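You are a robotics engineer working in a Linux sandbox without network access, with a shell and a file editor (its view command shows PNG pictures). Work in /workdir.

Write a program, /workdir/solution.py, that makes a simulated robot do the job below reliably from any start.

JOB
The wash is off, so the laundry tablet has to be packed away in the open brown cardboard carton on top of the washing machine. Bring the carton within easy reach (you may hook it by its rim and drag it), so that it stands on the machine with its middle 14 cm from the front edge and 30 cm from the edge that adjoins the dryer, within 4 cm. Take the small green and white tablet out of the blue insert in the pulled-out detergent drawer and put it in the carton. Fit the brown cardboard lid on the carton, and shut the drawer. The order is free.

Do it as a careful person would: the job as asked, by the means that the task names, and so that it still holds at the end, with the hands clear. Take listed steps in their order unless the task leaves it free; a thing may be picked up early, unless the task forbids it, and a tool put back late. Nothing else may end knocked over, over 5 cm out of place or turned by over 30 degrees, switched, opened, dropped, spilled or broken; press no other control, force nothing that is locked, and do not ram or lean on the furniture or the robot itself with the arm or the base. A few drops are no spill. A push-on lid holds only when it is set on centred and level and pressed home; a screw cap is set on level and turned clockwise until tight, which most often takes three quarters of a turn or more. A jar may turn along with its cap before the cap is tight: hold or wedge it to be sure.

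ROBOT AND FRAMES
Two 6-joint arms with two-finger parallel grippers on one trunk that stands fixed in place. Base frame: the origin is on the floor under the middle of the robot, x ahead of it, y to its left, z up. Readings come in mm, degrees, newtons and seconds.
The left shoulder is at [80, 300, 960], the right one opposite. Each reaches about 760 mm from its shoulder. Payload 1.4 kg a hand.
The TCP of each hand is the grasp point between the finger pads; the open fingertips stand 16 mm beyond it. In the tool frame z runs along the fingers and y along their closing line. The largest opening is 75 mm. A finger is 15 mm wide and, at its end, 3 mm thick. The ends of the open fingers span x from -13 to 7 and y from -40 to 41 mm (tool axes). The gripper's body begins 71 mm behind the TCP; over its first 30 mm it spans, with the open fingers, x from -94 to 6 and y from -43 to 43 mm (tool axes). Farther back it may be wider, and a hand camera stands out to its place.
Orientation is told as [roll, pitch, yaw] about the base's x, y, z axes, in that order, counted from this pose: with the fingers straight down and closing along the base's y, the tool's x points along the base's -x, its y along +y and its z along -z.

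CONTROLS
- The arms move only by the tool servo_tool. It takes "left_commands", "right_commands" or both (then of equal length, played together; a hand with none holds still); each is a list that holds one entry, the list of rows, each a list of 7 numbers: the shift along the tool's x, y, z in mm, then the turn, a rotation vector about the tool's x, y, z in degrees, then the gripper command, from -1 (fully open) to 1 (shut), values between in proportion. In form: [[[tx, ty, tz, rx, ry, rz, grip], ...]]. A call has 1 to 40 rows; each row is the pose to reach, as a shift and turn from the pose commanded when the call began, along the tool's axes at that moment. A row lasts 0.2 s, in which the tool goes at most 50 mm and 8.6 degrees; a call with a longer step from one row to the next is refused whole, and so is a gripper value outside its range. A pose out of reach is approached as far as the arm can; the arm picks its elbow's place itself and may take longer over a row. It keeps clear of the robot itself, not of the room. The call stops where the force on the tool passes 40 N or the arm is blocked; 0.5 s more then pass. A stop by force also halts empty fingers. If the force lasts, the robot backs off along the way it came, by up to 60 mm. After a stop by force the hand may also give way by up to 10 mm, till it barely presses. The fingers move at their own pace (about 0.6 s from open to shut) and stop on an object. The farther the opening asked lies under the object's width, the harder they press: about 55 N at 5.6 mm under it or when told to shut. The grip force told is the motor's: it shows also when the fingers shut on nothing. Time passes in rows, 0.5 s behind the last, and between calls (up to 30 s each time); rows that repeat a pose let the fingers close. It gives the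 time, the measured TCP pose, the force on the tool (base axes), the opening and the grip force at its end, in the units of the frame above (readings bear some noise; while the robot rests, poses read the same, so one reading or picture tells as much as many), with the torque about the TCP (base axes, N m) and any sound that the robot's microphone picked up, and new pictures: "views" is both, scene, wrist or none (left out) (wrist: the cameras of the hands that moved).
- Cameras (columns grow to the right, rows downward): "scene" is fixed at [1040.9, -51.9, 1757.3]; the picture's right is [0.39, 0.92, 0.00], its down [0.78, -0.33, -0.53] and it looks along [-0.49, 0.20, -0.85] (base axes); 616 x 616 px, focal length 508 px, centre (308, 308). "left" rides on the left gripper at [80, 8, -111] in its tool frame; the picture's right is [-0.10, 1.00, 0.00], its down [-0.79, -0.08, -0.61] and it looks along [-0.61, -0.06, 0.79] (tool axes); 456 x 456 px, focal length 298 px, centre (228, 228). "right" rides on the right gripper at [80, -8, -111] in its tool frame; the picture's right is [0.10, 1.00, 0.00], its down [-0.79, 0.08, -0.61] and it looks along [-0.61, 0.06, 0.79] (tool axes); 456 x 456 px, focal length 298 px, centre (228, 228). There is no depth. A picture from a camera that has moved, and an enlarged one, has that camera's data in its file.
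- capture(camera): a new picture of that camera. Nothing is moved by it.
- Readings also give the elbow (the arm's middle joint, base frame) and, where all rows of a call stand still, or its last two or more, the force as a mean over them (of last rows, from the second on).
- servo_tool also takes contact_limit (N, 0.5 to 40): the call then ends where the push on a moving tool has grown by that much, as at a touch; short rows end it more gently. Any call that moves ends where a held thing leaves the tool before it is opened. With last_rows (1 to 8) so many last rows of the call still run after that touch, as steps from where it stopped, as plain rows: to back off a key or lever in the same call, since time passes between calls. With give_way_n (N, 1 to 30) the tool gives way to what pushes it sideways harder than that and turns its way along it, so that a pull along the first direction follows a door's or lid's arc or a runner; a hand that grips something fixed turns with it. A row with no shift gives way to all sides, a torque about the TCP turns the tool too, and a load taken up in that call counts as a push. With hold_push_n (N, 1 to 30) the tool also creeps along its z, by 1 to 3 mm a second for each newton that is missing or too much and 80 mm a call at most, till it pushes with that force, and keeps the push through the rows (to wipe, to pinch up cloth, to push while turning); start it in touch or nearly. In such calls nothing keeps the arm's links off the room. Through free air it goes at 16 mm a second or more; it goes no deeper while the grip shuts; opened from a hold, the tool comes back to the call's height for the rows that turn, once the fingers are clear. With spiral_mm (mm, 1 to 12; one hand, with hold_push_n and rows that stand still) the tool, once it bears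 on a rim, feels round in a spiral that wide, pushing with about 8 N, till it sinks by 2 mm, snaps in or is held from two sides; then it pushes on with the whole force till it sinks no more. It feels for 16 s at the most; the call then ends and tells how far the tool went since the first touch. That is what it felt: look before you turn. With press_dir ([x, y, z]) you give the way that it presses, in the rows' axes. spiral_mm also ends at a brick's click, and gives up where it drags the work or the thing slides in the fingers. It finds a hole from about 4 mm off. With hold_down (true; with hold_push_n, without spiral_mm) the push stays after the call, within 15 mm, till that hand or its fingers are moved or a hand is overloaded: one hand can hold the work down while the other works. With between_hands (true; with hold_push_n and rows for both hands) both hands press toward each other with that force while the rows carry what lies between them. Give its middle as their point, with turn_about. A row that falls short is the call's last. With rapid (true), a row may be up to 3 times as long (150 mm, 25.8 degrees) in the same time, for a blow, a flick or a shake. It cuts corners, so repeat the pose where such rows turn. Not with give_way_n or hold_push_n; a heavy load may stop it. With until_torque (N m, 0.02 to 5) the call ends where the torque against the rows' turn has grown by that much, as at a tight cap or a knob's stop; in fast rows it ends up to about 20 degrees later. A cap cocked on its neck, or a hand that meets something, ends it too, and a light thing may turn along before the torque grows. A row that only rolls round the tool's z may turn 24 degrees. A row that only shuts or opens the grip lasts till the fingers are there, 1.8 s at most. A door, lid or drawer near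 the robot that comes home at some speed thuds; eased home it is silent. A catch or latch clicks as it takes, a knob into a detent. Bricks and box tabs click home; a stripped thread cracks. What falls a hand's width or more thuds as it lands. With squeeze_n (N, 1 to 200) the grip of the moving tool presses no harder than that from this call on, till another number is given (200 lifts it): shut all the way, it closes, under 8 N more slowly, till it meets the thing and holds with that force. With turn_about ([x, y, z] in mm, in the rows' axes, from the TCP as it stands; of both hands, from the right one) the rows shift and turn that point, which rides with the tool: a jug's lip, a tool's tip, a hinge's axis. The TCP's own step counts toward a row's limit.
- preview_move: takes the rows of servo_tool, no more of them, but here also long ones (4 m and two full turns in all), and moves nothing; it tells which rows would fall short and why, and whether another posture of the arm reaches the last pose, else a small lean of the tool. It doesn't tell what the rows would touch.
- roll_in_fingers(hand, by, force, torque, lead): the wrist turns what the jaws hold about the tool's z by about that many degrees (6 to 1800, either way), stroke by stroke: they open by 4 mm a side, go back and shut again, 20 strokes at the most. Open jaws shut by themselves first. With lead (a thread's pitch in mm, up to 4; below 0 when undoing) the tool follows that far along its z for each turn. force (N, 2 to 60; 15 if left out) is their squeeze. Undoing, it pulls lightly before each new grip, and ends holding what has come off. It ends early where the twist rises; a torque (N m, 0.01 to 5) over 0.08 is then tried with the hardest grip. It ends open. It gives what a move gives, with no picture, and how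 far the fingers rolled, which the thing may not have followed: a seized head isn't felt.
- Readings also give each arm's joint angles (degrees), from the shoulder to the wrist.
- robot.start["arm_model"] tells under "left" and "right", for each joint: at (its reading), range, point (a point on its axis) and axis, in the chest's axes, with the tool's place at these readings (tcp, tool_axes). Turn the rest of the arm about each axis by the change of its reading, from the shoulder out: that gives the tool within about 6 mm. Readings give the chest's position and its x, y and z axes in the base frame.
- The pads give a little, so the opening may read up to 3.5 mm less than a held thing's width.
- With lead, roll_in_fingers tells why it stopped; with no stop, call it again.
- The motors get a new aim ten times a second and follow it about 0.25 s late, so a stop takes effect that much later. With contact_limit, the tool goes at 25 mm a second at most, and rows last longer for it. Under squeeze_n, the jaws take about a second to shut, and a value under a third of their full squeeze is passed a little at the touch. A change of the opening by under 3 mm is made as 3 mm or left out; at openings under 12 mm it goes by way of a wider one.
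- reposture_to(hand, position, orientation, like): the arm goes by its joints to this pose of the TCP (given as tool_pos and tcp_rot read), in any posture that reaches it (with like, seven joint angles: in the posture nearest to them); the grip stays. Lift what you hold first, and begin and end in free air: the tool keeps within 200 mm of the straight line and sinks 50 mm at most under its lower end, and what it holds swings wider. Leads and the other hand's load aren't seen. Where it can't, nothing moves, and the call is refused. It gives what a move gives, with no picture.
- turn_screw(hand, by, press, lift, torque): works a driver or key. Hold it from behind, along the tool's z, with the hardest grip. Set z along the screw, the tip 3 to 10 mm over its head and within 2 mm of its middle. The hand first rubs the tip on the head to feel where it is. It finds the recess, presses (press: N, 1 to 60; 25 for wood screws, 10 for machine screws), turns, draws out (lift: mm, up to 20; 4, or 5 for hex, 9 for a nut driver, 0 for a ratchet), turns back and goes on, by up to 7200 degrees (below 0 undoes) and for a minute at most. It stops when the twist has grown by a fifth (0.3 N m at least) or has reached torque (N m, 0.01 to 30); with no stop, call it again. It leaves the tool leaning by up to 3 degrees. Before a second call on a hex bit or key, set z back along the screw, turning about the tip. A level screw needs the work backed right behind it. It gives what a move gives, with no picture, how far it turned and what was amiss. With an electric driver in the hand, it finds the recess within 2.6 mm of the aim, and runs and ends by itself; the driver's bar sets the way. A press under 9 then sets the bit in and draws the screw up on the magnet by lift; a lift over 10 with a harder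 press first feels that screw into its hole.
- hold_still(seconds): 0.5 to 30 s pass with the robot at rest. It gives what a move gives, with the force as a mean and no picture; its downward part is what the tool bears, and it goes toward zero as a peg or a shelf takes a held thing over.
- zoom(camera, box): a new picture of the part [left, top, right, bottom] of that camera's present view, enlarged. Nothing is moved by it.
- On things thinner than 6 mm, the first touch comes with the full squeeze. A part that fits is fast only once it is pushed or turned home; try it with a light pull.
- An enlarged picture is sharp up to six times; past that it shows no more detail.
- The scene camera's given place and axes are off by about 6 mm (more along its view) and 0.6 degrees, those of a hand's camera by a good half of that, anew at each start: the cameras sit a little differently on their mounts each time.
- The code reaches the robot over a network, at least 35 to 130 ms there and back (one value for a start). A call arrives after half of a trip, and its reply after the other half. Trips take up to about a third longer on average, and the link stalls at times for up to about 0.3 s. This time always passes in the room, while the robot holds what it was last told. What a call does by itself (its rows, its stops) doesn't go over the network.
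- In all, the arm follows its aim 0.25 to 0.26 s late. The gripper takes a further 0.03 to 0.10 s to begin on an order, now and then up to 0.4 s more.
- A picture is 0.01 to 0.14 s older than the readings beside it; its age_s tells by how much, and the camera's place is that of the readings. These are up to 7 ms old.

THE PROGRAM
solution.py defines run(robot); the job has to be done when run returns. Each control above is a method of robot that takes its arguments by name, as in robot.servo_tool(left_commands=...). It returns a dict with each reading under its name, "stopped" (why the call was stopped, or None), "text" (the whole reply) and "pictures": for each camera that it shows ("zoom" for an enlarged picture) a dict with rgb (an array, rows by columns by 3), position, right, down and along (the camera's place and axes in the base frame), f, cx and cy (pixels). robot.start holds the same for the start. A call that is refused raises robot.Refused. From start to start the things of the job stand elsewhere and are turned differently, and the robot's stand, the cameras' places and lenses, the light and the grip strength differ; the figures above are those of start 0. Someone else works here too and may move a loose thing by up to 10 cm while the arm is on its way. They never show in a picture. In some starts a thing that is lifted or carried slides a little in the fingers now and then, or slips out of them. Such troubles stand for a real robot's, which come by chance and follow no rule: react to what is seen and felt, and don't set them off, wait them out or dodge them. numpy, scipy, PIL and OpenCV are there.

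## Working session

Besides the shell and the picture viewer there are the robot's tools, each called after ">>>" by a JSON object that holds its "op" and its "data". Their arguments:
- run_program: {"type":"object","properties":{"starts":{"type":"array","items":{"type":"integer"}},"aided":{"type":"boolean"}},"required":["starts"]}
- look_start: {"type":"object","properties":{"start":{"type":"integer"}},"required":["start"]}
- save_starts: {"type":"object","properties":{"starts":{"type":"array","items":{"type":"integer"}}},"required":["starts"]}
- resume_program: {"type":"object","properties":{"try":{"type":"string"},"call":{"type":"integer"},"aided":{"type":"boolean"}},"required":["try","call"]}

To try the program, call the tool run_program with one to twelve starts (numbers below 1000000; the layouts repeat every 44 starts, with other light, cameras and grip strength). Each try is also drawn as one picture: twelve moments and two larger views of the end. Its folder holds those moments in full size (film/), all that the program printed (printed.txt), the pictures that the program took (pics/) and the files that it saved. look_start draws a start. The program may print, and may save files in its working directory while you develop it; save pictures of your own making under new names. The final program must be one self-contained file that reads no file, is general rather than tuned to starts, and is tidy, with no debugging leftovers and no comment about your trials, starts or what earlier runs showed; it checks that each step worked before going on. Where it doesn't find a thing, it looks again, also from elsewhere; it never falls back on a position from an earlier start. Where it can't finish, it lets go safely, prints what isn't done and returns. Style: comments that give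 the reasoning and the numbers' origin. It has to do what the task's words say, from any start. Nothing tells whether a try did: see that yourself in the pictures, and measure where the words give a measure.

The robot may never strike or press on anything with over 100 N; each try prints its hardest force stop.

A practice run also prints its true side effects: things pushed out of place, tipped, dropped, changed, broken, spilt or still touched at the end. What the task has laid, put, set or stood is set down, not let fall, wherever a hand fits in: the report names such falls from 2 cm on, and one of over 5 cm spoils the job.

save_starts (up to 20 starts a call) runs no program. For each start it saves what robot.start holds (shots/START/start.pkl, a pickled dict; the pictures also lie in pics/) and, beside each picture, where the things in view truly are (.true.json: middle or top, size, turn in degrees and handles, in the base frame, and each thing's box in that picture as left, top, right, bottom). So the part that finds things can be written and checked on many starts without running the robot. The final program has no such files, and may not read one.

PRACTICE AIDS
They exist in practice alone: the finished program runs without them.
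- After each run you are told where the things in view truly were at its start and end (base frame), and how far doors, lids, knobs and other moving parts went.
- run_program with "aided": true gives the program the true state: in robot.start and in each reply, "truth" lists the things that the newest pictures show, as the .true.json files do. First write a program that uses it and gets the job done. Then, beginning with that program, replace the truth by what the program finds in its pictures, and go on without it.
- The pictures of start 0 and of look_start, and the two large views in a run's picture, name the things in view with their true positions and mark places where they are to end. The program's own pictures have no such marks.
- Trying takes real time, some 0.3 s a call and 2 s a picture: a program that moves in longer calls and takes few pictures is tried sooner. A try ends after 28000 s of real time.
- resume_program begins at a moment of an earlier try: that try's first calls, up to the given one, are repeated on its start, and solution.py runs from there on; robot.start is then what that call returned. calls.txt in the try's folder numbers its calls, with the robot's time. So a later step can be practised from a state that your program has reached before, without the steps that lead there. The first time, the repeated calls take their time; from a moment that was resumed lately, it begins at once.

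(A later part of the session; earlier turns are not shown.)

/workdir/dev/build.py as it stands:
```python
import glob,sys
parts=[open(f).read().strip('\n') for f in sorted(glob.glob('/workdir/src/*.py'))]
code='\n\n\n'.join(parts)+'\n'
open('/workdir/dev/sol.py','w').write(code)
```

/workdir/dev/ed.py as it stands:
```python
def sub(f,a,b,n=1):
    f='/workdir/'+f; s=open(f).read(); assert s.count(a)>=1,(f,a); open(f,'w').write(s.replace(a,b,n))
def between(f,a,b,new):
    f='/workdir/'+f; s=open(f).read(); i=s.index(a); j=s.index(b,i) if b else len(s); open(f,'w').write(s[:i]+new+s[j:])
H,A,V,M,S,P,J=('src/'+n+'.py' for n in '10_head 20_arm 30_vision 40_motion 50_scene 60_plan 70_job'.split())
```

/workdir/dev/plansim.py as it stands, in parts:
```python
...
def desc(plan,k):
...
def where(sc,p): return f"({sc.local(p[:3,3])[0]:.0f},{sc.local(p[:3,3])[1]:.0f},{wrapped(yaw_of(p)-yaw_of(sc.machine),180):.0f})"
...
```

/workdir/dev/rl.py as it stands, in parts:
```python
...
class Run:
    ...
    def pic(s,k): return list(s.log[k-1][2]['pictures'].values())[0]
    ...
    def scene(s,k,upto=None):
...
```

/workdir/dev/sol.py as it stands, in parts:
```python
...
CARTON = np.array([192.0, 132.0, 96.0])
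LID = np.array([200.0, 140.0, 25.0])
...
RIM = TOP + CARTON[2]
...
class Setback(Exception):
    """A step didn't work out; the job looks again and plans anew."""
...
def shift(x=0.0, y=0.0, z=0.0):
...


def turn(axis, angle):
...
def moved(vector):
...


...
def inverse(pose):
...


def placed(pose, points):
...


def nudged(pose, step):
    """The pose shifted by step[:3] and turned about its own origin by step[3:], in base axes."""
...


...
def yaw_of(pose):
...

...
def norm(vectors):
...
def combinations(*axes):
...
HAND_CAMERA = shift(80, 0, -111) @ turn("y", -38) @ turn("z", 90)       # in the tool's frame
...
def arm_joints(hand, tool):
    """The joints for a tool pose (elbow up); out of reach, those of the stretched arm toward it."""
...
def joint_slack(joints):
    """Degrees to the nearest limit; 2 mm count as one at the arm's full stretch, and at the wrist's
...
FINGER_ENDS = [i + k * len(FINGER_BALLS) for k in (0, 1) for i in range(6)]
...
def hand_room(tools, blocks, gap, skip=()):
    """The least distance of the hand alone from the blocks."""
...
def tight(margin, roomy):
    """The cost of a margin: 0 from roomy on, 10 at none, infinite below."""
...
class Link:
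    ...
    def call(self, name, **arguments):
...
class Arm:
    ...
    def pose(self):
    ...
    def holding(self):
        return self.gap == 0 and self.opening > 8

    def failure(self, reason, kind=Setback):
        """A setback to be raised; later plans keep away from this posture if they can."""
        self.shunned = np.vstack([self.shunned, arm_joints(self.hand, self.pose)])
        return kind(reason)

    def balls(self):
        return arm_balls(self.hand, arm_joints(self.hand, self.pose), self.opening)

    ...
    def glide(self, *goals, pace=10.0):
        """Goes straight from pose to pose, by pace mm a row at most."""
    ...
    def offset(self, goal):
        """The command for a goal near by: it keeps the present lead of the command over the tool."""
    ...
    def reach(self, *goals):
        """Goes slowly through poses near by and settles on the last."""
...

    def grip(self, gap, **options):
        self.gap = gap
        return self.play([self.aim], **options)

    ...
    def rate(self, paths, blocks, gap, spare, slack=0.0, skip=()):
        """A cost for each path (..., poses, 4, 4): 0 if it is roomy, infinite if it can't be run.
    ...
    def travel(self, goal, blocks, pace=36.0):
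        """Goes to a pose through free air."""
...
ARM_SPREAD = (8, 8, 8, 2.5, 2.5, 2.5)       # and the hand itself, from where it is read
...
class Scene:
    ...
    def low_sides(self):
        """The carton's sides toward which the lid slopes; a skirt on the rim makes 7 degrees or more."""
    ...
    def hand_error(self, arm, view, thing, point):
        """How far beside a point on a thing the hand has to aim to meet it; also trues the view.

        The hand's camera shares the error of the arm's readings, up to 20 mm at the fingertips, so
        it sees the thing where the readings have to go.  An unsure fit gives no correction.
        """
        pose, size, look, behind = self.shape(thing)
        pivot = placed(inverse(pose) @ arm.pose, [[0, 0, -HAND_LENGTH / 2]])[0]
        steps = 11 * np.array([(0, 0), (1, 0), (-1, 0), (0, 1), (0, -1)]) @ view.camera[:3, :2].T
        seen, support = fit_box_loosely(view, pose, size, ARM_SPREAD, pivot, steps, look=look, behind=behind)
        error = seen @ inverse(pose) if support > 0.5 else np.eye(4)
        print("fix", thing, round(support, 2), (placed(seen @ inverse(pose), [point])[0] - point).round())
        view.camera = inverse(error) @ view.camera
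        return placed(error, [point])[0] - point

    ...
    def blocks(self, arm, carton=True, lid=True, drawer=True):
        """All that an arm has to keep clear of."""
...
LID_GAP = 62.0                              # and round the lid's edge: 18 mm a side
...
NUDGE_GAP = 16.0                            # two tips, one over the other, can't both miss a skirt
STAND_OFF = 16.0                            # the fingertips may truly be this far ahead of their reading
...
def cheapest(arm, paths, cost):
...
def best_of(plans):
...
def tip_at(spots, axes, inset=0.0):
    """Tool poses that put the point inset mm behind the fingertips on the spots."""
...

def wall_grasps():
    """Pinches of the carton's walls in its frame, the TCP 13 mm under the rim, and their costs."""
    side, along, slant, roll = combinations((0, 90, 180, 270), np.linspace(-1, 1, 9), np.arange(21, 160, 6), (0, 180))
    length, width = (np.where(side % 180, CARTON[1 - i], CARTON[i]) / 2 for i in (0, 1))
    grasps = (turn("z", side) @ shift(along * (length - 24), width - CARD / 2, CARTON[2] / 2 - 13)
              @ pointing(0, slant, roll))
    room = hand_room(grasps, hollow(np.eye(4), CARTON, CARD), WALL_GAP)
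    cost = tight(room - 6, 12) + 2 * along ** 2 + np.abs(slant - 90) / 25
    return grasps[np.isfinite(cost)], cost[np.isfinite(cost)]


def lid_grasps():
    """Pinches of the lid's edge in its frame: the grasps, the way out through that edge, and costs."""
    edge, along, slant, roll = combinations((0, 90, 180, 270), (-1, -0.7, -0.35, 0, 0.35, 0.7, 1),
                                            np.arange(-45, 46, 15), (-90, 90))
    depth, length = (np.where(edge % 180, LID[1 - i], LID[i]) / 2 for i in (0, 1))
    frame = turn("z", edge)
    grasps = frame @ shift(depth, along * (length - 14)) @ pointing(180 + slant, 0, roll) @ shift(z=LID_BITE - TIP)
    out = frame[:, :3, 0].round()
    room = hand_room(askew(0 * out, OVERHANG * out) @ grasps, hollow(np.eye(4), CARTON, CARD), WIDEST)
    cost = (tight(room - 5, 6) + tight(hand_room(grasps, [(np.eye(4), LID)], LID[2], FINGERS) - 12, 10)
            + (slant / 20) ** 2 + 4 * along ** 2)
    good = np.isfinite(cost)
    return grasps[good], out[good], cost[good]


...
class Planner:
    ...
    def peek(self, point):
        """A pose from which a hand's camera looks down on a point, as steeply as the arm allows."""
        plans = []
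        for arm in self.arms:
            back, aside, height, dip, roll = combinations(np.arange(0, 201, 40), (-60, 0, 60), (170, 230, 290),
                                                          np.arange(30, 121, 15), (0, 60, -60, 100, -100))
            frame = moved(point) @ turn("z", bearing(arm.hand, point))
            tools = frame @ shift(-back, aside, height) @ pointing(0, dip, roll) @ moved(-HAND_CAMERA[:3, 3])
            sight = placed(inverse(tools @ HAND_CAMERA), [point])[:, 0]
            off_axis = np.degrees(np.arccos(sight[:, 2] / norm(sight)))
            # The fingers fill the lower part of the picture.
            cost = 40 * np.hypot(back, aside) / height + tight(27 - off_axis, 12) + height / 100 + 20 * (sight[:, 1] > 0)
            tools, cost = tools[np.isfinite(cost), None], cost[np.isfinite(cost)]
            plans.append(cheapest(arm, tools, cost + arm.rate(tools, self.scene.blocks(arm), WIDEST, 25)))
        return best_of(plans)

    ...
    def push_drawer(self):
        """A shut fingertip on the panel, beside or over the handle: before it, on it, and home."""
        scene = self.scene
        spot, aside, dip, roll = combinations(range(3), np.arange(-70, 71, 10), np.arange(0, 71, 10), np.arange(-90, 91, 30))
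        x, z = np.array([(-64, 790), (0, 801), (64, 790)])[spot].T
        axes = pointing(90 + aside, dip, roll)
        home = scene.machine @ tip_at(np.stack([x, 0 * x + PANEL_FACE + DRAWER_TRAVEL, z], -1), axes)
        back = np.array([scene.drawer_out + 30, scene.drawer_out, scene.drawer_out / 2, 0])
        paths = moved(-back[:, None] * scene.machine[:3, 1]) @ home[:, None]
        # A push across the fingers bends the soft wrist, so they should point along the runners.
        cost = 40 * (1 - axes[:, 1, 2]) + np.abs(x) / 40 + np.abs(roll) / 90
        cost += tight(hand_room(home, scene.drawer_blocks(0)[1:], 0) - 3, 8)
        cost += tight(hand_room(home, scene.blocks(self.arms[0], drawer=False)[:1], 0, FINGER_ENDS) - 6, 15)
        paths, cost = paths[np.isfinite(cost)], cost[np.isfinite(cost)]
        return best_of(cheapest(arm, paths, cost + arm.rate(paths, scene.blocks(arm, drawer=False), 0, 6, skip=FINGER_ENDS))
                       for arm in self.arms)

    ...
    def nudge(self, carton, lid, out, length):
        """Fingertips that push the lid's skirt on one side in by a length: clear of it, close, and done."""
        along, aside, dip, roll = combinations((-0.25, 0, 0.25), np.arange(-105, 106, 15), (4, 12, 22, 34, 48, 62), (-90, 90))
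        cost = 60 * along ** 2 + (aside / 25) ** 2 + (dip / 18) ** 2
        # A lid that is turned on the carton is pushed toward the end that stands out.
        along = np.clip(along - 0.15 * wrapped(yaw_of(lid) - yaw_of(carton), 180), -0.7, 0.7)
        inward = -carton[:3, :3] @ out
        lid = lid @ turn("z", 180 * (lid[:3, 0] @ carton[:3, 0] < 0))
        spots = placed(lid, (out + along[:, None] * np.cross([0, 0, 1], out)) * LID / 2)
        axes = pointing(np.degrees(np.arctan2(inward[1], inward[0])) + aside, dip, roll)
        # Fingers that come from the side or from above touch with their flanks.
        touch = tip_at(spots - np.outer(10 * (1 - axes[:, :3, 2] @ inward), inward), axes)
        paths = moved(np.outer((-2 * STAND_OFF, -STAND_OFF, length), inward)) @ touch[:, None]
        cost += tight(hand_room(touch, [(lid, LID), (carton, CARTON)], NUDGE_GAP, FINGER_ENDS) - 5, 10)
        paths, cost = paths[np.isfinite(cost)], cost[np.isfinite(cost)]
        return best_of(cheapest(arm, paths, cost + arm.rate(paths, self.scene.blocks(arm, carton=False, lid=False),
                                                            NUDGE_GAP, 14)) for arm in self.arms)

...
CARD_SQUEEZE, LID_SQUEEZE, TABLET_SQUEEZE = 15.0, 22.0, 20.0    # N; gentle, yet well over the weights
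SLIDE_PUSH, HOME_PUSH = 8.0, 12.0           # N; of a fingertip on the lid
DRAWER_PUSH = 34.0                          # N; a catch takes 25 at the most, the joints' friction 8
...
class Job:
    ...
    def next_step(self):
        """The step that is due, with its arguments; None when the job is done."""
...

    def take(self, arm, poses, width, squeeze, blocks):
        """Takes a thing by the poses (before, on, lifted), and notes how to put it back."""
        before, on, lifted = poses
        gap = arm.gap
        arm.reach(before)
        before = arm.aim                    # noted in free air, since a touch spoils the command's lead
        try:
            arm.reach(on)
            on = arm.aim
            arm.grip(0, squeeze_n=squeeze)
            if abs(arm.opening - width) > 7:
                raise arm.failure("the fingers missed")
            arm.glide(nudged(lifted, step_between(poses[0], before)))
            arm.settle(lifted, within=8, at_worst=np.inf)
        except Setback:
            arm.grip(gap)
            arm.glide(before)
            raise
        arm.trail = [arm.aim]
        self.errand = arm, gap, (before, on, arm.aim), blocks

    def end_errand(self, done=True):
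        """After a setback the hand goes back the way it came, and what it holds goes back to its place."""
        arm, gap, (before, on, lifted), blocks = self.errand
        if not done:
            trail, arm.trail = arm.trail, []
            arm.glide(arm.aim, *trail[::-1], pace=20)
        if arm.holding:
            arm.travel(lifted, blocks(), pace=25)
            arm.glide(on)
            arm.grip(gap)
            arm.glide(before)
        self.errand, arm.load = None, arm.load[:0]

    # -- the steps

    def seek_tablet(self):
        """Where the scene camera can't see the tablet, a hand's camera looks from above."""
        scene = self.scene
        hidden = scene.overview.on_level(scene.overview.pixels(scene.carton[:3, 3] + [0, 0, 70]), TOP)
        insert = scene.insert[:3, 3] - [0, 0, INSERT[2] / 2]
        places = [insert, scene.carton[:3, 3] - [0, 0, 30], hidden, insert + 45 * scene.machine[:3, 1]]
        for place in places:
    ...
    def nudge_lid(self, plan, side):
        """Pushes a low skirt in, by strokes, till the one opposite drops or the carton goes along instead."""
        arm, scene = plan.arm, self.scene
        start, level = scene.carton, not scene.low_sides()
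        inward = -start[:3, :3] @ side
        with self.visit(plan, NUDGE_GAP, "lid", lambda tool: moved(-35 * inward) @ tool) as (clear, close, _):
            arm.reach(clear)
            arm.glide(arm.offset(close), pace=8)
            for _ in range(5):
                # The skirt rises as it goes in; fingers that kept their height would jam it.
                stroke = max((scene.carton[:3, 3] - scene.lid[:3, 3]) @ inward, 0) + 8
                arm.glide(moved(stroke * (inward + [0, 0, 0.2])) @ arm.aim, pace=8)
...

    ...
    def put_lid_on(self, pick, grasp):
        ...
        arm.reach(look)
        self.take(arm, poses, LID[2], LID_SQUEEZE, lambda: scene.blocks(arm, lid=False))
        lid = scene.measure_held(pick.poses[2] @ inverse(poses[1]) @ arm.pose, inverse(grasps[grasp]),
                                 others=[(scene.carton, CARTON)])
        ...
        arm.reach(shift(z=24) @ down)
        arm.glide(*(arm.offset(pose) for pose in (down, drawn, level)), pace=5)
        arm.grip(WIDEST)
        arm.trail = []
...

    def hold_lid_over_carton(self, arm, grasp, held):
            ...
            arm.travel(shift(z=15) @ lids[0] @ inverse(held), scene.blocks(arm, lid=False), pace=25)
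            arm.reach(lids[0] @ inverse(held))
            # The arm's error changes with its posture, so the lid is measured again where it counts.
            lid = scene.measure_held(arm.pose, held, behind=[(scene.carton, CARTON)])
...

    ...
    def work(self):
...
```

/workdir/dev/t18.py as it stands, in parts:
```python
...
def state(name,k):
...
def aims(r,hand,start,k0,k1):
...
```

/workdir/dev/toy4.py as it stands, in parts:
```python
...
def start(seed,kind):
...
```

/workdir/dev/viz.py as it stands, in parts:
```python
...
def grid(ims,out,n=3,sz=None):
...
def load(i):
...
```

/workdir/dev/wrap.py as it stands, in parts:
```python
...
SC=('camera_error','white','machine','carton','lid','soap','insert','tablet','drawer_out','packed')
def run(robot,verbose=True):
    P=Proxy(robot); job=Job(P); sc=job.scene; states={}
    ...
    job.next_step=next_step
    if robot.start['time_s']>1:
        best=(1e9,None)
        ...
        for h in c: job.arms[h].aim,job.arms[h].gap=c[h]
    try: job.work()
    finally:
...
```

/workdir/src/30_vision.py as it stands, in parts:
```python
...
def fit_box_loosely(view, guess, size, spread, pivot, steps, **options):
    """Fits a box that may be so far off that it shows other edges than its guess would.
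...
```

```bash
cd /workdir/dev; cat > e1.py <<'EOF'
from ed import *
sub(S,"""        seen, support = fit_box_loosely(view, pose, size, ARM_SPREAD, pivot, steps, look=look, behind=behind)
""","""        # The lid has a dark seam just under its top edge, so only its outline is trusted.
        seen, support = fit_box_loosely(view, pose, size, ARM_SPREAD, pivot, steps,
                                        look=look, behind=behind, creases=thing != "lid")
""")
sub(P,"+ (slant / 20) ** 2 + 4 * along ** 2)","+ (slant / 20) ** 2 + 2 * along ** 2 + 8 * along ** 4)")
sub(M,"return self.gap == 0 and self.opening > 8","return self.gap == 0 and self.opening > 1.3         # a 3 mm card reads about 2 between the pads")
sub(J,"def take(self, arm, poses, width, squeeze, blocks):","def take(self, arm, poses, width, squeeze, blocks, across=None):")
sub(J,'''"""Takes a thing by the poses (before, on, lifted), and notes how to put it back."""''',
'''"""Takes a thing by the poses (before, on, lifted), and notes how to put it back.

        For the lid, across leads from the side that is held to the far one.
        """''')
sub(J,"self.errand = arm, gap, (before, on, arm.aim), blocks","self.errand = arm, gap, (before, on, arm.aim), blocks, across")
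between(J,"        arm, gap, (before, on, lifted), blocks = self.errand","    # -- the steps",'''        arm, gap, (before, on, lifted), blocks, across = self.errand
        if not done:
            trail, arm.trail = arm.trail, []
            arm.glide(arm.aim, *trail[::-1], pace=20)
        if arm.holding:
            if across is not None and arm.opening < LID_SAGGED:
                self.right_lid(arm, on, across)
            else:
                arm.travel(lifted, blocks(), pace=25)
            arm.glide(on)
            arm.grip(gap)
            arm.glide(before)
        self.errand, arm.load = None, arm.load[:0]

    def right_lid(self, arm, on, across):
        """If the grip loosens, the lid swings down till its skirt lies flat between the fingers.

        Its lower end is stood where that lay before, and the hand comes down round it in an arc,
        bearing on it lightly, which turns the lid back.  Fingers that point upward help to start it.
        """
        length, angles = norm(across), np.radians(np.arange(90, 0, -10))
        axis = np.cross(across / length, [0, 0, 1])
        for rise in (24, 16, 8, 0):
            arc = [nudged(on, np.append((1 - np.cos(angle)) * across + [0, 0, np.sin(angle) * (length - 36)],
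                                        np.sin(angle) * rise * axis)) for angle in angles]
            if joint_slack(arm_joints(arm.hand, np.array(arc))).min() > 0:
                break
        arm.glide(*(shift(z=RIM + length + 25 - pose[2, 3]) @ pose for pose in (arm.aim, arc[0])), pace=15)
        arm.glide(*arc, pace=7)

''')
sub(J,"lambda: scene.blocks(arm, lid=False))\n        lid = scene.measure_held","lambda: scene.blocks(arm, lid=False),\n                  across=-scene.lid[:3, :3] @ (outs[grasp] * LID))\n        lid = scene.measure_held")
sub(J,"""            arm.reach(lids[0] @ inverse(held))
""","""            if arm.opening < LID_SAGGED:
                raise Setback("the lid has slipped in the fingers")
            arm.reach(lids[0] @ inverse(held))
""")
sub(J,"SLIDE_PUSH, HOME_PUSH = 8.0","LID_SAGGED = LID[2] - 4                     # an opening under this tells that the lid has turned in the grip\nSLIDE_PUSH, HOME_PUSH = 8.0")
EOF
python3 e1.py; python3 build.py; cat ../solution.py
```

```text
import sys; sys.path.insert(0,'/workdir/dev'); from wrap import run
```

>>> {"op": "resume_program", "data": {"try": "028_start77", "call": 240, "aided": true}}

```text
start 77: the program ran to its end; ended at 458 s after 61 calls; force stops 0; side effects: none; picture: runs/032_start77/film.png
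truly, at the start (base frame, mm): keepsake box middle [676.0, 278.0, 898.0], turned 102.0 degrees; washing machine top top [590.0, 260.0, 850.0], turned -90.0 degrees; laundry tablet middle [404.0, -58.0, 754.0], turned -90.0 degrees; keepsake box lid middle [479.0, 400.0, 862.0], turned -101.0 degrees; washing machine detergent drawer middle [404.0, -83.0, 763.0], slid to 170.0 (shut 0.0, open 170.0); detergent insert middle [404.0, -58.0, 766.0], turned 0.0 degrees; washing machine programme dial middle [582.0, 19.0, 779.0], turned to 0.0 degrees (shut 0.0, open 300.0)
truly, at the end (base frame, mm): keepsake box middle [585.0, 191.0, 898.0], turned 85.0 degrees; keepsake box lid middle [586.0, 192.0, 936.0], turned -95.0 degrees; washing machine detergent drawer middle [404.0, 87.0, 763.0], slid to -0.0 (shut 0.0, open 170.0)
truly, parts that move: washing machine detergent drawer slides from 0 (shut) to 170 (open) mm: 170 at the start, -0 to 170 on the way, -0 at the end; washing machine programme dial turns from 0 (shut) to 300 (open) degrees: 0 at the start, 0 to 0 on the way, 0 at the end; washing machine start key slides from 0 (shut) to 2 (open) mm: -0 at the start, -0 to -0 on the way, -0 at the end; washing machine power key slides from 0 (shut) to 2 (open) mm: -0 at the start, -0 to -0 on the way, -0 at the end; washing machine door turns from 0 (shut) to 125 (open) degrees: 0 at the start, 0 to 0 on the way, 0 at the end
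state 1.0 /workdir/runs/028_start77/states.pkl (366.4, 98.0, 90.0, 1089.1, 303.0, -299.9, 1015.0)
put3 nudge31 press48 end61 <Done.>
```

```bash
cd /workdir/dev; python3 - <<'EOF'
s=open('wrap.py').read()
s=s.replace("def run(robot,verbose=True):","def run(robot,verbose=True,prepare=None):").replace("    try: job.work()","    if prepare: prepare(job)\n    try: job.work()")
s=s.replace("    if robot.start['time_s']>1:","    if robot.start['time_s']>1 and not getattr(prepare,'own',0):")
open('wrap.py','w').write(s)
EOF
cat > t26.py <<'EOF'
from t18 import *
import io,contextlib,wrap
def prepare(job):
    r,j=state('028_start77',244); arm=job.arms['right']
    job.scene.__dict__.update({k:getattr(j.scene,k) for k in wrap.SC+('overview',)}); job.rests=j.rests; job.ready=True
    job.arms['left'].aim,job.arms['left'].gap=j.arms['left'].aim,0
    with contextlib.redirect_stdout(io.StringIO()):
        before=aims(r,'right',j.arms['right'].aim,244,252); on=aims(r,'right',before,253,253); lifted=aims(r,'right',on,254,256)
    arm.gap=0; L=j.scene.lid; out=np.array([np.sign((inverse(L)@on)[0,3]),0,0])
    job.errand=arm,LID_GAP,(before,on,lifted),lambda: job.scene.blocks(arm,lid=False),-L[:3,:3]@(out*LID)
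    # show every leg
    g=arm.glide
    def glide(*p,**k):
        if len(p)==9:
            for q in p: x=g(q,**k); job.link.call('capture',camera='scene')
            return x
        return g(*p,**k)
    arm.glide=glide
prepare.own=1
def run(robot): wrap.run(robot,prepare=prepare)
EOF
echo "import sys; sys.path.insert(0,'/workdir/dev'); from t26 import run" > ../solution.py
```

```text
(no output)
```

>>> {"op": "resume_program", "data": {"try": "028_start77", "call": 258, "aided": true}}

```text
start 77: the program ran to its end; ended at 663 s after 182 calls; force stops 0; side effects: none; picture: runs/033_start77/film.png
truly, at the start (base frame, mm): keepsake box middle [676.0, 278.0, 898.0], turned 102.0 degrees; washing machine top top [590.0, 260.0, 850.0], turned -90.0 degrees; laundry tablet middle [404.0, -58.0, 754.0], turned -90.0 degrees; keepsake box lid middle [479.0, 400.0, 862.0], turned -101.0 degrees; washing machine detergent drawer middle [404.0, -83.0, 763.0], slid to 170.0 (shut 0.0, open 170.0); detergent insert middle [404.0, -58.0, 766.0], turned 0.0 degrees; washing machine programme dial middle [582.0, 19.0, 779.0], turned to 0.0 degrees (shut 0.0, open 300.0)
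truly, at the end (base frame, mm): keepsake box middle [581.0, 171.0, 898.0], turned 77.0 degrees; keepsake box lid middle [582.0, 172.0, 936.0], turned -103.0 degrees; washing machine detergent drawer middle [404.0, 87.0, 763.0], slid to -0.0 (shut 0.0, open 170.0)
truly, parts that move: washing machine detergent drawer slides from 0 (shut) to 170 (open) mm: 170 at the start, -0 to 170 on the way, -0 at the end; washing machine programme dial turns from 0 (shut) to 300 (open) degrees: 0 at the start, 0 to 0 on the way, 0 at the end; washing machine start key slides from 0 (shut) to 2 (open) mm: -0 at the start, -0 to -0 on the way, -0 at the end; washing machine door turns from 0 (shut) to 125 (open) degrees: 0 at the start, 0 to 0 on the way, 0 at the end; washing machine power key slides from 0 (shut) to 2 (open) mm: -0 at the start, -0 to -0 on the way, -0 at the end
<stopped in row 5 (right hand): the held thing left the tool; the commanded pose is now the> slide23 put40 nudge69 slide86 <the finger has slipped on the lid> nudge102 nudge117 nudge130 press149 slide162 <the finger has slipped on the lid> end182 <Done.>
```

```bash
cd /workdir/runs/033_start77; head -28 trace.txt | cut -c1-220; cut -c1-200 notes.txt
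```

```text
1 stand_back.end_errand.glide.play r x2 t393.6 [420.5, 13.9, 1065.7] [91.0, -5.9, -19.6] F[0.8, -0.2, 3.0] gap 2.2 24.7   lid ([435.0, 25.0, 958.0], 153.0, 92)
2 stand_back.end_errand.right_lid.glide.play r x21 t398.4 [403.9, 198.7, 1155.7] [99.0, 4.6, -19.1] F[-7.0, -7.9, -1.1] gap 1.9 25.2   lid ([410.0, 228.0, 1044.0], -105.0, 83)
3 stand_back.end_errand.right_lid.glide.play r x20 t403.0 [405.6, 195.5, 1058.2] [104.5, 4.0, -18.6] F[-0.7, -0.8, 4.9] gap 2.2 24.9   lid ([413.0, 234.0, 952.0], -105.0, 79)
4 stand_back.end_errand.right_lid 
5 stand_back.end_errand.right_lid.glide.play r x5 t404.8 [404.7, 162.6, 1053.8] [105.1, 4.7, -19.2] F[2.8, 4.3, 1.8] gap 2.4 25.7   lid ([412.0, 208.0, 950.0], -101.0, 75)
6 stand_back.end_errand.right_lid 
7 stand_back.end_errand.right_lid.glide.play r x5 t407.1 [402.3, 129.2, 1049.8] [104.6, 4.4, -19.5] F[2.6, 3.4, 1.8] gap 3.4 24.8   lid ([411.0, 180.0, 949.0], -101.0, 71)
8 stand_back.end_errand.right_lid 
9 stand_back.end_errand.right_lid.glide.play r x5 t409.0 [397.2, 99.1, 1039.3] [102.9, 3.7, -18.8] F[1.4, 3.6, 0.1] gap 6.0 24.0   lid ([408.0, 162.0, 945.0], -102.0, 63)
10 stand_back.end_errand.right_lid 
11 stand_back.end_errand.right_lid.glide.play r x5 t410.7 [391.9, 72.1, 1024.0] [100.6, 2.7, -17.9] F[3.1, 3.4, 0.6] gap 9.1 24.8   lid ([405.0, 148.0, 939.0], -102.0, 54)
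12 stand_back.end_errand.right_lid  lid ([405.0, 148.0, 938.0], -102.0, 54)
13 stand_back.end_errand.right_lid.glide.play r x5 t412.5 [389.0, 46.9, 1003.3] [97.3, 1.7, -17.3] F[0.2, 1.3, -0.2] gap 12.2 25.4   lid ([405.0, 135.0, 929.0], -103.0, 45)
14 stand_back.end_errand.right_lid 
15 stand_back.end_errand.right_lid.glide.play r x5 t414.4 [390.1, 26.1, 971.4] [92.2, 0.8, -17.8] F[1.0, 0.4, 2.1] gap 15.1 23.6   lid ([415.0, 127.0, 915.0], -107.0, 32)
16 stand_back.end_errand.right_lid 
17 stand_back.end_errand.right_lid.glide.play r x5 t416.4 [390.9, 12.1, 931.8] [86.2, 0.6, -18.9] F[0.1, -0.4, -0.7] gap 0.5 0.1 stopped in row 5 (right hand): the held thing left the tool; the commanded pose is now the 
# Setback: stopped in row 5 (right hand): the held thing left the tool; the commanded pose is now the measured one
18 stand_back.end_errand.glide.play r x40 t425.1 [406.9, 197.3, 1069.4] [100.4, 6.3, -18.5] F[0.3, -1.3, -2.0] gap 0.5 0.1  
19 stand_back.end_errand.glide.play r x35 t432.7 [421.5, 14.7, 1062.1] [90.7, -5.8, -20.3] F[-1.4, 0.2, 1.2] gap 0.5 0.0  
20 stand_back.travel.play r x17 t436.8 [302.3, -299.4, 1011.1] [0.6, -14.5, 0.0] F[-0.9, 1.8, -0.9] gap 0.5 0.0  
21 survey.wide_view 
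22 survey.<genexpr>.find_apart.measure.close_view  tablet ([586.0, 161.0, 862.0], -95.0, 0)
23 survey.<genexpr>.find_apart.measure.close_view 
# [23] C(174,241,85) L(13,185,74) carton[-0.2, 5.1, 0.0, 0.1] lid[-1.7, 4.1, 0.5, -0.4] -> slide_lid left c2 dip65 to (-10,154,74) 2s
24 slide_lid.pressing.visit.approach.grip.play l x1 t440.1 [98.6, 89.9, 1089.1] [-0.2, -35.5, -79.5] F[0.9, 0.6, -0.9] gap 0.7 0.1  
25 slide_lid.pressing.visit.approach.travel.play l x14 t443.6 [409.6, 131.6, 929.3] [-0.4, -24.7, -27.9] F[-4.2, 1.8, -0.7] gap 0.7 0.0   soap ([834.0, 160.0, 864.0], -90.0, 0)
26 slide_lid.pressing.visit.approach.stands_still.measure.close_view 
Setback: stopped in row 5 (right hand): the held thing left the tool; the commanded pose is now the measured one
[23] C(174,241,85) L(13,185,74) carton[-0.2, 5.1, 0.0, 0.1] lid[-1.7, 4.1, 0.5, -0.4] -> slide_lid left c2 dip65 to (-10,154,74) 2s
fix lid 0.96 [-4. -5.  5.]
[40] C(174,241,85) L(-7,151,73) carton[-0.3, 5.2, 0.0, 0.0] lid[-1.4, 3.1, 0.5, 0.5] -> put_lid_on right c9 dip12 1s
fix lid 0.89 [-6. -0.  7.]
held change [ 6.  -5.4  5.2  1.1  0.8  0.9]
[69] C(175,238,85) L(189,220,85) carton[0.9, 2.7, 0.0, 0.2] lid[-0.1, 4.9, -3.8, -0.2] -> nudge_lid right c0 dip4 0s
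fix lid 1.0 [-2. -8. 10.]
stroke 26 [-15. -18.  56.] 13.6
stroke 23 [  2. -20.  46.] 11.2
[86] C(176,244,86) L(196,242,85) carton[0.6, 2.7, 0.0, -0.3] lid[0.2, 0.8, -0.9, -0.6] -> slide_lid left c17 dip52 to (-0,218,85) 0s
fix lid 1.0 [-4.  5.  3.]
Setback: the finger has slipped on the lid
[102] C(-16,227,87) L(2,226,87) carton[-0.6, 3.6, 0.0, -0.2] lid[-0.3, 1.7, -2.0, -0.4] -> nudge_lid right c22 dip4 0s
fix lid 0.0 [-0.  0.  0.]
[117] C(-16,227,87) L(-2,226,86) carton[-0.8, 3.6, 0.0, -0.2] lid[-1.2, 1.4, -1.7, -0.1] -> nudge_lid right c22 dip4 0s
fix lid 0.0 [ 0. -0. -0.]
[130] C(-15,228,87) L(6,225,88) carton[-0.5, 3.0, 0.0, 0.4] lid[-0.7, 1.3, -0.8, -0.7] -> nudge_lid left c35 dip62 0s
fix lid 1.0 [  5. -15.   8.]
stroke 29 [-10. -22.  53.] 10.1
[149] C(-26,229,87) L(-25,227,87) carton[-0.6, 3.3, 0.0, 0.1] lid[2.4, -1.4, 0.6, -0.4] -> press_lid left c0 dip78 0s
fix lid 1.0 [-8. -2.  4.]
[162] C(-26,229,87) L(-25,227,87) carton[-0.8, 3.5, 0.0, 0.0] lid[2.4, -1.3, 0.6, -0.3] -> slide_lid left c1 dip65 to (179,238,87) 0s
fix lid 1.0 [-9. -5.  5.]
Setback: the finger has slipped on the lid
[182] C(176,230,77) L(180,227,77) carton[-0.0, 3.3, 0.0, 0.4] lid[2.5, -0.5, -0.0, 0.2] -> None  0s
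Done.
```

```bash
cd /workdir/dev; cp solution_wrap.py ../solution.py; cat > e1.py <<'EOF'
from ed import *
between(J,"        Its lower end is stood where that lay before","    # -- the steps",'''        Its lower end is stood where that lay before, and the hand comes down round it in an arc,
        bearing on it lightly; fingers that point upward help to start that.  Once the lid leans well,
        the fingers open, lest they squeeze it out, and the lower one lets it down.
        """
        length, angles = norm(across), np.radians(np.arange(90, 45, -10))
        axis = np.cross(across / length, [0, 0, 1])
        for rise in (24, 16, 8, 0):
            arc = [nudged(on, np.append((1 - np.cos(angle)) * across + [0, 0, np.sin(angle) * (length - 36)],
                                        np.sin(angle) * rise * axis)) for angle in angles]
            if joint_slack(arm_joints(arm.hand, np.array(arc))).min() > 0:
                break
        arm.glide(*(shift(z=RIM + length + 25 - pose[2, 3]) @ pose for pose in (arm.aim, arc[0])), pace=15)
        arm.glide(*arc, pace=7)
        arm.grip(LID_GAP)
        arm.glide(shift(z=22) @ on, pace=7)

''')
EOF
python3 e1.py; python3 build.py; cd ../runs/033_start77; sed -n '/^5[4-9] /,/^69 /p' trace.txt | cut -c1-230; cd /workdir/runs; grep -h -A1 "held change" 02[5-8]_*/notes.txt | grep -v "^--" | cut -c1-60 | paste - - | cut -c1-130
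```

```text
54 put_lid_on.take.settle.glide.play r x1 t480.2 [364.8, 2.3, 958.1] [77.9, 0.1, -16.8] F[-0.2, -1.5, -0.3] gap 24.2 17.1   lid ([398.0, 93.0, 926.0], -107.0, 13)
55 put_lid_on.measure_held.close_view 
56 put_lid_on.hold_lid_over_carton.travel.play r x16 t484.9 [550.1, 50.0, 1023.2] [93.9, -8.2, -5.2] F[-4.7, -0.5, 0.0] gap 24.2 17.4   lid ([565.0, 153.0, 1020.0], -94.0, 12)
57 put_lid_on.hold_lid_over_carton.reach.glide.play r x2 t486.2 [552.1, 48.7, 1009.1] [94.3, -7.8, -5.2] F[-6.3, -1.0, 2.1] gap 24.2 17.4   lid ([566.0, 153.0, 1007.0], -94.0, 12)
58 put_lid_on.hold_lid_over_carton.measure_held.close_view 
# held change [ 6.  -5.4  5.2  1.1  0.8  0.9]
59 put_lid_on.hold_lid_over_carton.measure.close_view  lid ([566.0, 153.0, 1008.0], -94.0, 12)
60 put_lid_on.reach.glide.play r x4 t488.3 [546.6, 49.9, 979.9] [93.0, -9.0, -6.3] F[-4.0, -2.8, 0.1] gap 24.2 17.4   lid ([565.0, 150.0, 975.0], -96.0, 12)
61 put_lid_on.reach.settle.glide.play r x1 t489.1 [543.9, 54.8, 979.2] [92.8, -8.7, -5.9] F[-5.6, -2.8, 0.4] gap 24.2 17.3   lid ([562.0, 155.0, 973.0], -96.0, 12)
62 put_lid_on.reach.settle.glide.play r x1 t490.4 [544.4, 54.7, 982.0] [93.2, -8.9, -6.2] F[-5.0, -2.1, -0.5] gap 24.2 16.9   lid ([563.0, 155.0, 977.0], -96.0, 12)
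63 put_lid_on.reach.settle.glide.play r x1 t491.3 [544.5, 54.7, 984.0] [93.1, -9.4, -6.2] F[7.8, 2.0, -5.3] gap 24.2 17.2   lid ([563.0, 155.0, 978.0], -96.0, 13)
64 put_lid_on.glide.play r x20 t495.9 [577.6, 56.0, 968.7] [93.9, 1.0, -4.7] F[-9.7, -2.4, 2.0] gap 24.2 17.7   lid ([592.0, 160.0, 966.0], -95.0, 4)
65 put_lid_on.grip.play r x1 t497.2 [578.7, 54.7, 968.5] [94.0, 0.9, -4.9] F[-5.2, -0.5, 1.9] gap 74.9 0.0   lid ([594.0, 159.0, 956.0], -95.0, 13)
66 put_lid_on.glide.play r x7 t499.2 [577.6, 6.2, 948.9] [93.4, 2.2, -5.4] F[6.2, 2.2, -2.3] gap 74.9 0.1  
67 stand_back.travel.play r x25 t504.9 [306.0, -298.6, 1014.9] [0.1, -15.2, -0.3] F[3.2, 0.7, 0.9] gap 74.9 0.0  
68 survey.wide_view 
69 survey.<genexpr>.find_covered.measure_covered.close_view 
held change [ 3.3  4.8  7.5 -1.1  0.6  0.7]	[148] C(165,233,-66) L(143,217,-66) carton[0.0, 1.0, 0.0, -0
held change [  1.9 -11.9   1.9   0.5   1.3  -1.4]	Setback: the carton has been moved too far to put the lid on
held change [ -6.8  14.6 -22.5   2.5   8.6   8.1]	Setback: the carton has been moved too far to put the lid on
held change [ -6.4 -17.6  -6.5   5.   -3.   -0.7]	Setback: the carton has been moved too far to put the lid on
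held change [ -7.2 -19.5  -8.2   6.6  -3.8  -0.3]	[243] C(177,234,81) L(171,203,85) carton[-0.4, -3.7, 0.0, -0
held change [ 5.  -6.4  1.3  1.8  0.2  0.4]	[141] C(172,250,-15) L(142,258,-16) carton[0.5, 0.7, 0.0, 0.
held change [-3.1  4.9 -9.1 -3.1  3.   0.4]	[154] C(183,230,84) L(182,199,84) carton[0.4, 0.6, 0.0, -0.2
held change [ 1.8  4.5 -9.3 -1.9  2.  -0.4]	[160] C(183,238,90) L(190,210,89) carton[2.3, 0.1, 0.0, 0.5]
held change [  7.1 -13.    0.2   0.5   1.4  -0.5]	[165] C(176,237,-29) L(169,196,-25) carton[0.3, 2.0, 0.0, 0.
held change [ 0.1 -5.5 -9.6 -5.7  2.3  1.2]	held change [ 2.3 -6.3 -1.1 -0.4 -0.1 -0.1]
[303] C(199,235,84) L(181,163,84) carton[0.5, 3.2, 0.0, 0.0]	held change [ 8.9 14.8  5.  -1.2  0.2  1.3]
Setback: the carton has been moved too far to put the lid on	held change [ 7.8 13.7  5.  -2.4  1.1  1.7]
held change [-0.5 -2.  -1.   0.2  0.3 -0.2]	[227] C(184,226,32) L(163,208,32) carton[0.3, 0.3, 0.0, -0.5
held change [  0.  -10.5  -3.2   6.1  -1.5  -0.8]	[140] C(187,232,85) L(182,202,85) carton[-3.3, 0.5, 0.0, 0.5
held change [ -3.5 -10.8   7.3   1.2  -0.8   0.1]	[170] C(179,231,-46) L(148,220,-47) carton[-0.1, 2.0, 0.0, -
held change [-5.3 -2.4 -1.4  1.7 -0.9 -0.4]	[166] C(185,241,-15) L(183,195,-14) carton[-1.2, 3.2, 0.0, 0
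held change [-11.4  -1.8   1.8   0.5   7.3   2.3]	[144] C(253,237,-62) L(230,218,-62) carton[-4.9, -26.4, 0.0,
held change [-4.  -0.2  0.8 -0.3  2.5  0.9]	[135] C(191,233,-32) L(184,207,-32) carton[-0.0, -0.6, 0.0, 
```

```bash
cd /workdir/dev; cat > e1.py <<'EOF'
from ed import *
sub(M,"    def grip(self, gap",'''    def lower(self, goal):
        """Goes down to a pose where it may touch, and makes up for the friction that holds it short."""
        self.glide(self.offset(goal), pace=5)
        for _ in range(2):
            short = self.pose[2, 3] - goal[2, 3]
            if short > 2:
                self.glide(shift(z=-short) @ self.aim, pace=5)

    def grip(self, gap''')
sub(J,"        arm.glide(*(arm.offset(pose) for pose in (down, drawn, level)), pace=5)\n","        arm.lower(down)\n        arm.glide(arm.offset(drawn), arm.offset(level), pace=5)\n")
EOF
python3 e1.py; python3 build.py; cd ../runs/033_start77; sed -n '/^103 /,/^127 /p' trace.txt | cut -c1-230; cd /workdir/dev; cat > t27.py <<'EOF'
from rl import *
r=Run(sys.argv[1]); viz.grid([np.ascontiguousarray(r.pic(k)['rgb']) for k in eval(sys.argv[2])],'/workdir/dev/v.png',3,456)
EOF
```

```text
103 nudge_lid.visit.approach.grip.play r x1 t558.3 [305.6, -297.7, 1015.0] [0.3, -15.4, 0.6] F[2.5, 0.6, 1.1] gap 15.1 0.0  
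104 nudge_lid.visit.approach.travel.play r x23 t563.5 [520.1, 124.2, 935.0] [85.6, -0.4, 11.1] F[-5.7, -4.0, 0.0] gap 15.1 0.1  
105 nudge_lid.visit.approach.stands_still.measure.close_view 
106 nudge_lid.visit.approach.settle.glide.play r x1 t564.5 [518.0, 126.9, 937.5] [86.7, -0.7, 11.6] F[0.8, 0.8, 2.5] gap 15.1 0.1  
107 nudge_lid.visit.approach.settle.glide.play r x1 t565.4 [515.9, 125.3, 927.7] [85.6, 0.5, 11.9] F[-7.8, -5.2, 2.0] gap 15.1 0.0  
108 nudge_lid.visit.approach.settle.glide.play r x1 t566.2 [516.5, 125.9, 928.6] [86.1, 0.1, 11.9] F[-4.3, -3.7, 1.4] gap 15.1 0.2  
109 nudge_lid.visit.approach.hand_view 
# fix lid 0.0 [-0.  0.  0.]
110 nudge_lid.reach.glide.play r x1 t567.2 [516.4, 126.1, 928.9] [86.1, 0.1, 11.9] F[0.0, -0.3, -0.1] gap 15.1 0.1  
111 nudge_lid.glide.play r x2 t568.2 [498.7, 125.8, 924.6] [86.0, 0.7, 12.1] F[13.0, 6.2, -2.7] gap 15.1 0.0  
112 nudge_lid.glide.play r x4 t569.7 [473.7, 127.6, 926.5] [85.8, 1.0, 11.9] F[8.5, 3.4, -2.8] gap 15.1 0.1   lid ([404.0, 169.0, 946.0], -94.0, 11)
113 nudge_lid.measure_covered.close_view 
114 nudge_lid.visit.glide.play r x3 t571.3 [505.2, 130.4, 938.2] [86.1, 0.1, 11.8] F[-11.1, -5.9, 1.9] gap 15.1 0.0  
115 stand_back.travel.play r x23 t576.6 [303.6, -297.5, 1013.6] [0.5, -15.1, -0.2] F[2.9, 1.1, 1.5] gap 15.1 0.0  
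116 survey.wide_view 
117 survey.<genexpr>.find_covered.measure_covered.close_view 
# [117] C(-16,227,87) L(-2,226,86) carton[-0.8, 3.6, 0.0, -0.2] lid[-1.2, 1.4, -1.7, -0.1] -> nudge_lid right c22 dip4 0s
118 nudge_lid.visit.approach.grip.play r x1 t578.7 [303.7, -297.5, 1013.6] [0.5, -15.1, -0.2] F[3.0, 1.6, 1.8] gap 15.1 0.1  
119 nudge_lid.visit.approach.travel.play r x23 t583.9 [515.4, 157.1, 936.5] [86.0, -0.4, -4.0] F[1.6, 1.0, -0.9] gap 15.1 0.0  
120 nudge_lid.visit.approach.stands_still.measure.close_view 
121 nudge_lid.visit.approach.settle.glide.play r x1 t585.0 [513.8, 159.6, 932.9] [86.0, 0.2, -3.5] F[-6.0, -4.5, 1.9] gap 15.1 0.1  
122 nudge_lid.visit.approach.hand_view 
# fix lid 0.0 [ 0. -0. -0.]
123 nudge_lid.reach.glide.play r x1 t586.0 [513.4, 160.7, 933.9] [86.2, -0.1, -3.0] F[-5.3, -3.5, 1.8] gap 15.1 0.1  
124 nudge_lid.glide.play r x3 t587.2 [496.9, 160.7, 914.4] [85.3, 1.3, -2.4] F[9.1, 3.6, -4.2] gap 15.1 0.2  
125 nudge_lid.glide.play r x3 t588.4 [475.1, 162.3, 920.6] [85.4, 0.8, -2.4] F[8.3, 4.9, -4.2] gap 15.1 0.1   lid ([403.0, 169.0, 946.0], -94.0, 11)
126 nudge_lid.measure_covered.close_view 
127 nudge_lid.visit.glide.play r x3 t590.0 [506.9, 163.6, 934.2] [86.0, -0.1, -2.7] F[-11.0, -5.6, 2.5] gap 15.1 0.0   carton ([390.0, 169.0, 898.0], 87.0, 0) lid ([411.0, 168.0, 945.0], -91.0, 11)
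```

```bash
cd /workdir/dev; cat > e1.py <<'EOF'
from ed import *
between(P,"        along, aside, dip, roll = combinations((-0.25, 0, 0.25), np.arange(-105, 106, 15)","        # A lid that is turned on the carton",'''        along, aside, dip, roll = combinations((-0.25, 0, 0.25), np.arange(-165, 181, 15),
                                               (4, 12, 22, 34, 48, 62, 76), (-90, 90))
        cost = 60 * along ** 2 + (dip / 28) ** 2
''')
between(P,"        touch = tip_at(spots - np.outer(10","        paths, cost = paths[np.isfinite(cost)], cost[np.isfinite(cost)]\n        return best_of(cheapest(arm, paths, cost + arm.rate(paths, self.scene.blocks(arm, carton=False, lid=False),",'''        askance = 1 - axes[:, :3, 2] @ inward
        touch = tip_at(spots - np.outer(10 * np.minimum(askance, 1), inward), axes)
        paths = moved(np.outer((-2 * STAND_OFF, -STAND_OFF, length), inward)) @ touch[:, None]
        cost += 12 * askance + tight(1.35 - askance, 0.3) + 15 * (off_axis(paths[:, 0], lid[:3, 3]) > 60)
        cost += tight(hand_room(touch, [(lid, LID), (carton, CARTON)], NUDGE_GAP, FINGER_ENDS) - 5, 10)
''')
sub(P,'''def wall_grasps():''','''def off_axis(tools, point):
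    """Degrees between a point and the axis of the hand's camera."""
    sight = placed(inverse(tools @ HAND_CAMERA), [point])[..., 0, :]
    return np.degrees(np.arccos(sight[..., 2] / norm(sight)))


def wall_grasps():''')
between(P,"            sight = placed(inverse(tools @ HAND_CAMERA), [point])[:, 0]\n            off_axis","            tools, cost = tools[np.isfinite(cost), None]",'''            low = placed(inverse(tools @ HAND_CAMERA), [point])[:, 0, 1] > 0        # where the fingers are in the way
            cost = 40 * np.hypot(back, aside) / height + tight(27 - off_axis(tools, point), 12) + height / 100 + 20 * low
''')
between(M,"    def failure(self","    def balls(self)",'''    def shun(self):
        """Later plans keep away from this posture if they can."""
        self.shunned = np.vstack([self.shunned, arm_joints(self.hand, self.pose)])

    def failure(self, reason, kind=Setback):
        """A setback to be raised, for which this posture is to blame."""
        self.shun()
        return kind(reason)

''')
sub(J,"""            arm.glide(arm.offset(close), pace=8)
""","""            arm.shun()                      # if it has to be done again, then in another way
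            arm.glide(arm.offset(close), pace=8)
""")
EOF
python3 e1.py; python3 build.py; cat > t28.py <<'EOF'
from t18 import *
from plansim import desc,where
for name,k in (('033_start77',87),('033_start77',103),('027_start73',221),('028_start53',179),('028_start50',171)):
    try: r,j=state(name,k)
    except Exception as e:
        r=Run(name); S=list(pickle.load(open(r.d+'/states.pkl','rb')).items()); t=[x['time_s'] for n,_,x in r.log[:k] if n=='servo_tool'][-1]
        key,v=[s for s in S if s[0][0]<=t+0.05][-1]; _,j=state('028_start77',244); a,b,c=pickle.loads(v); j.scene.__dict__.update(a); j.__dict__.update(b)
    st=j.next_step(); print(name,k,where(j.scene,j.scene.carton),j.scene.low_sides(),st[0].__name__,desc(st[1],1),round(float(yaw_of(st[1].poses[1]@turn('y',-90)))), where(j.scene,st[2][-1]) if st[2].ndim==3 else '')
EOF
OMP_NUM_THREADS=1 python3 t28.py
```

```text
033_start77 87 (176,244,86) [array([-0., -1., -0.])] slide_lid l c16 dip52 q[39, 0, 90] -12 (30,188,85)
033_start77 103 (-16,227,87) [array([-0., -1., -0.])] nudge_lid r c21 dip4 q[-35, 56, 84] 87 
027_start73 221 (179,242,-27) [array([1., 0., 0.])] slide_lid l c6 dip52 q[34, 8, 79] 40 (21,396,-27)
028_start53 179 (186,241,-15) [array([-1., -0., -0.])] slide_lid l c110 dip52 q[38, 3, -94] 5 (-10,394,-15)
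028_start50 171 (179,231,-46) [array([1., 0., 0.]), array([0., 1., 0.])] nudge_lid r c0 dip4 q[-63, -3, -90] 44 
```

```bash
cd /workdir; ls; wc -l src/*.py; cat solution.py; ls runs 2>/dev/null | tail -20
```

```text
dev
pics
runs
shots
solution.py
src
start0
   160 src/10_head.py
   134 src/20_arm.py
   355 src/30_vision.py
   214 src/40_motion.py
   396 src/50_scene.py
   409 src/60_plan.py
   510 src/70_job.py
  2178 total
import sys; sys.path.insert(0,'/workdir/dev'); from wrap import run
027_start53
027_start59
027_start60
027_start62
027_start68
027_start71
027_start73
027_start77
027_start85
028_start103
028_start50
028_start53
028_start71
028_start74
028_start77
029_start77
030_start77
031_start77
032_start77
033_start77
```

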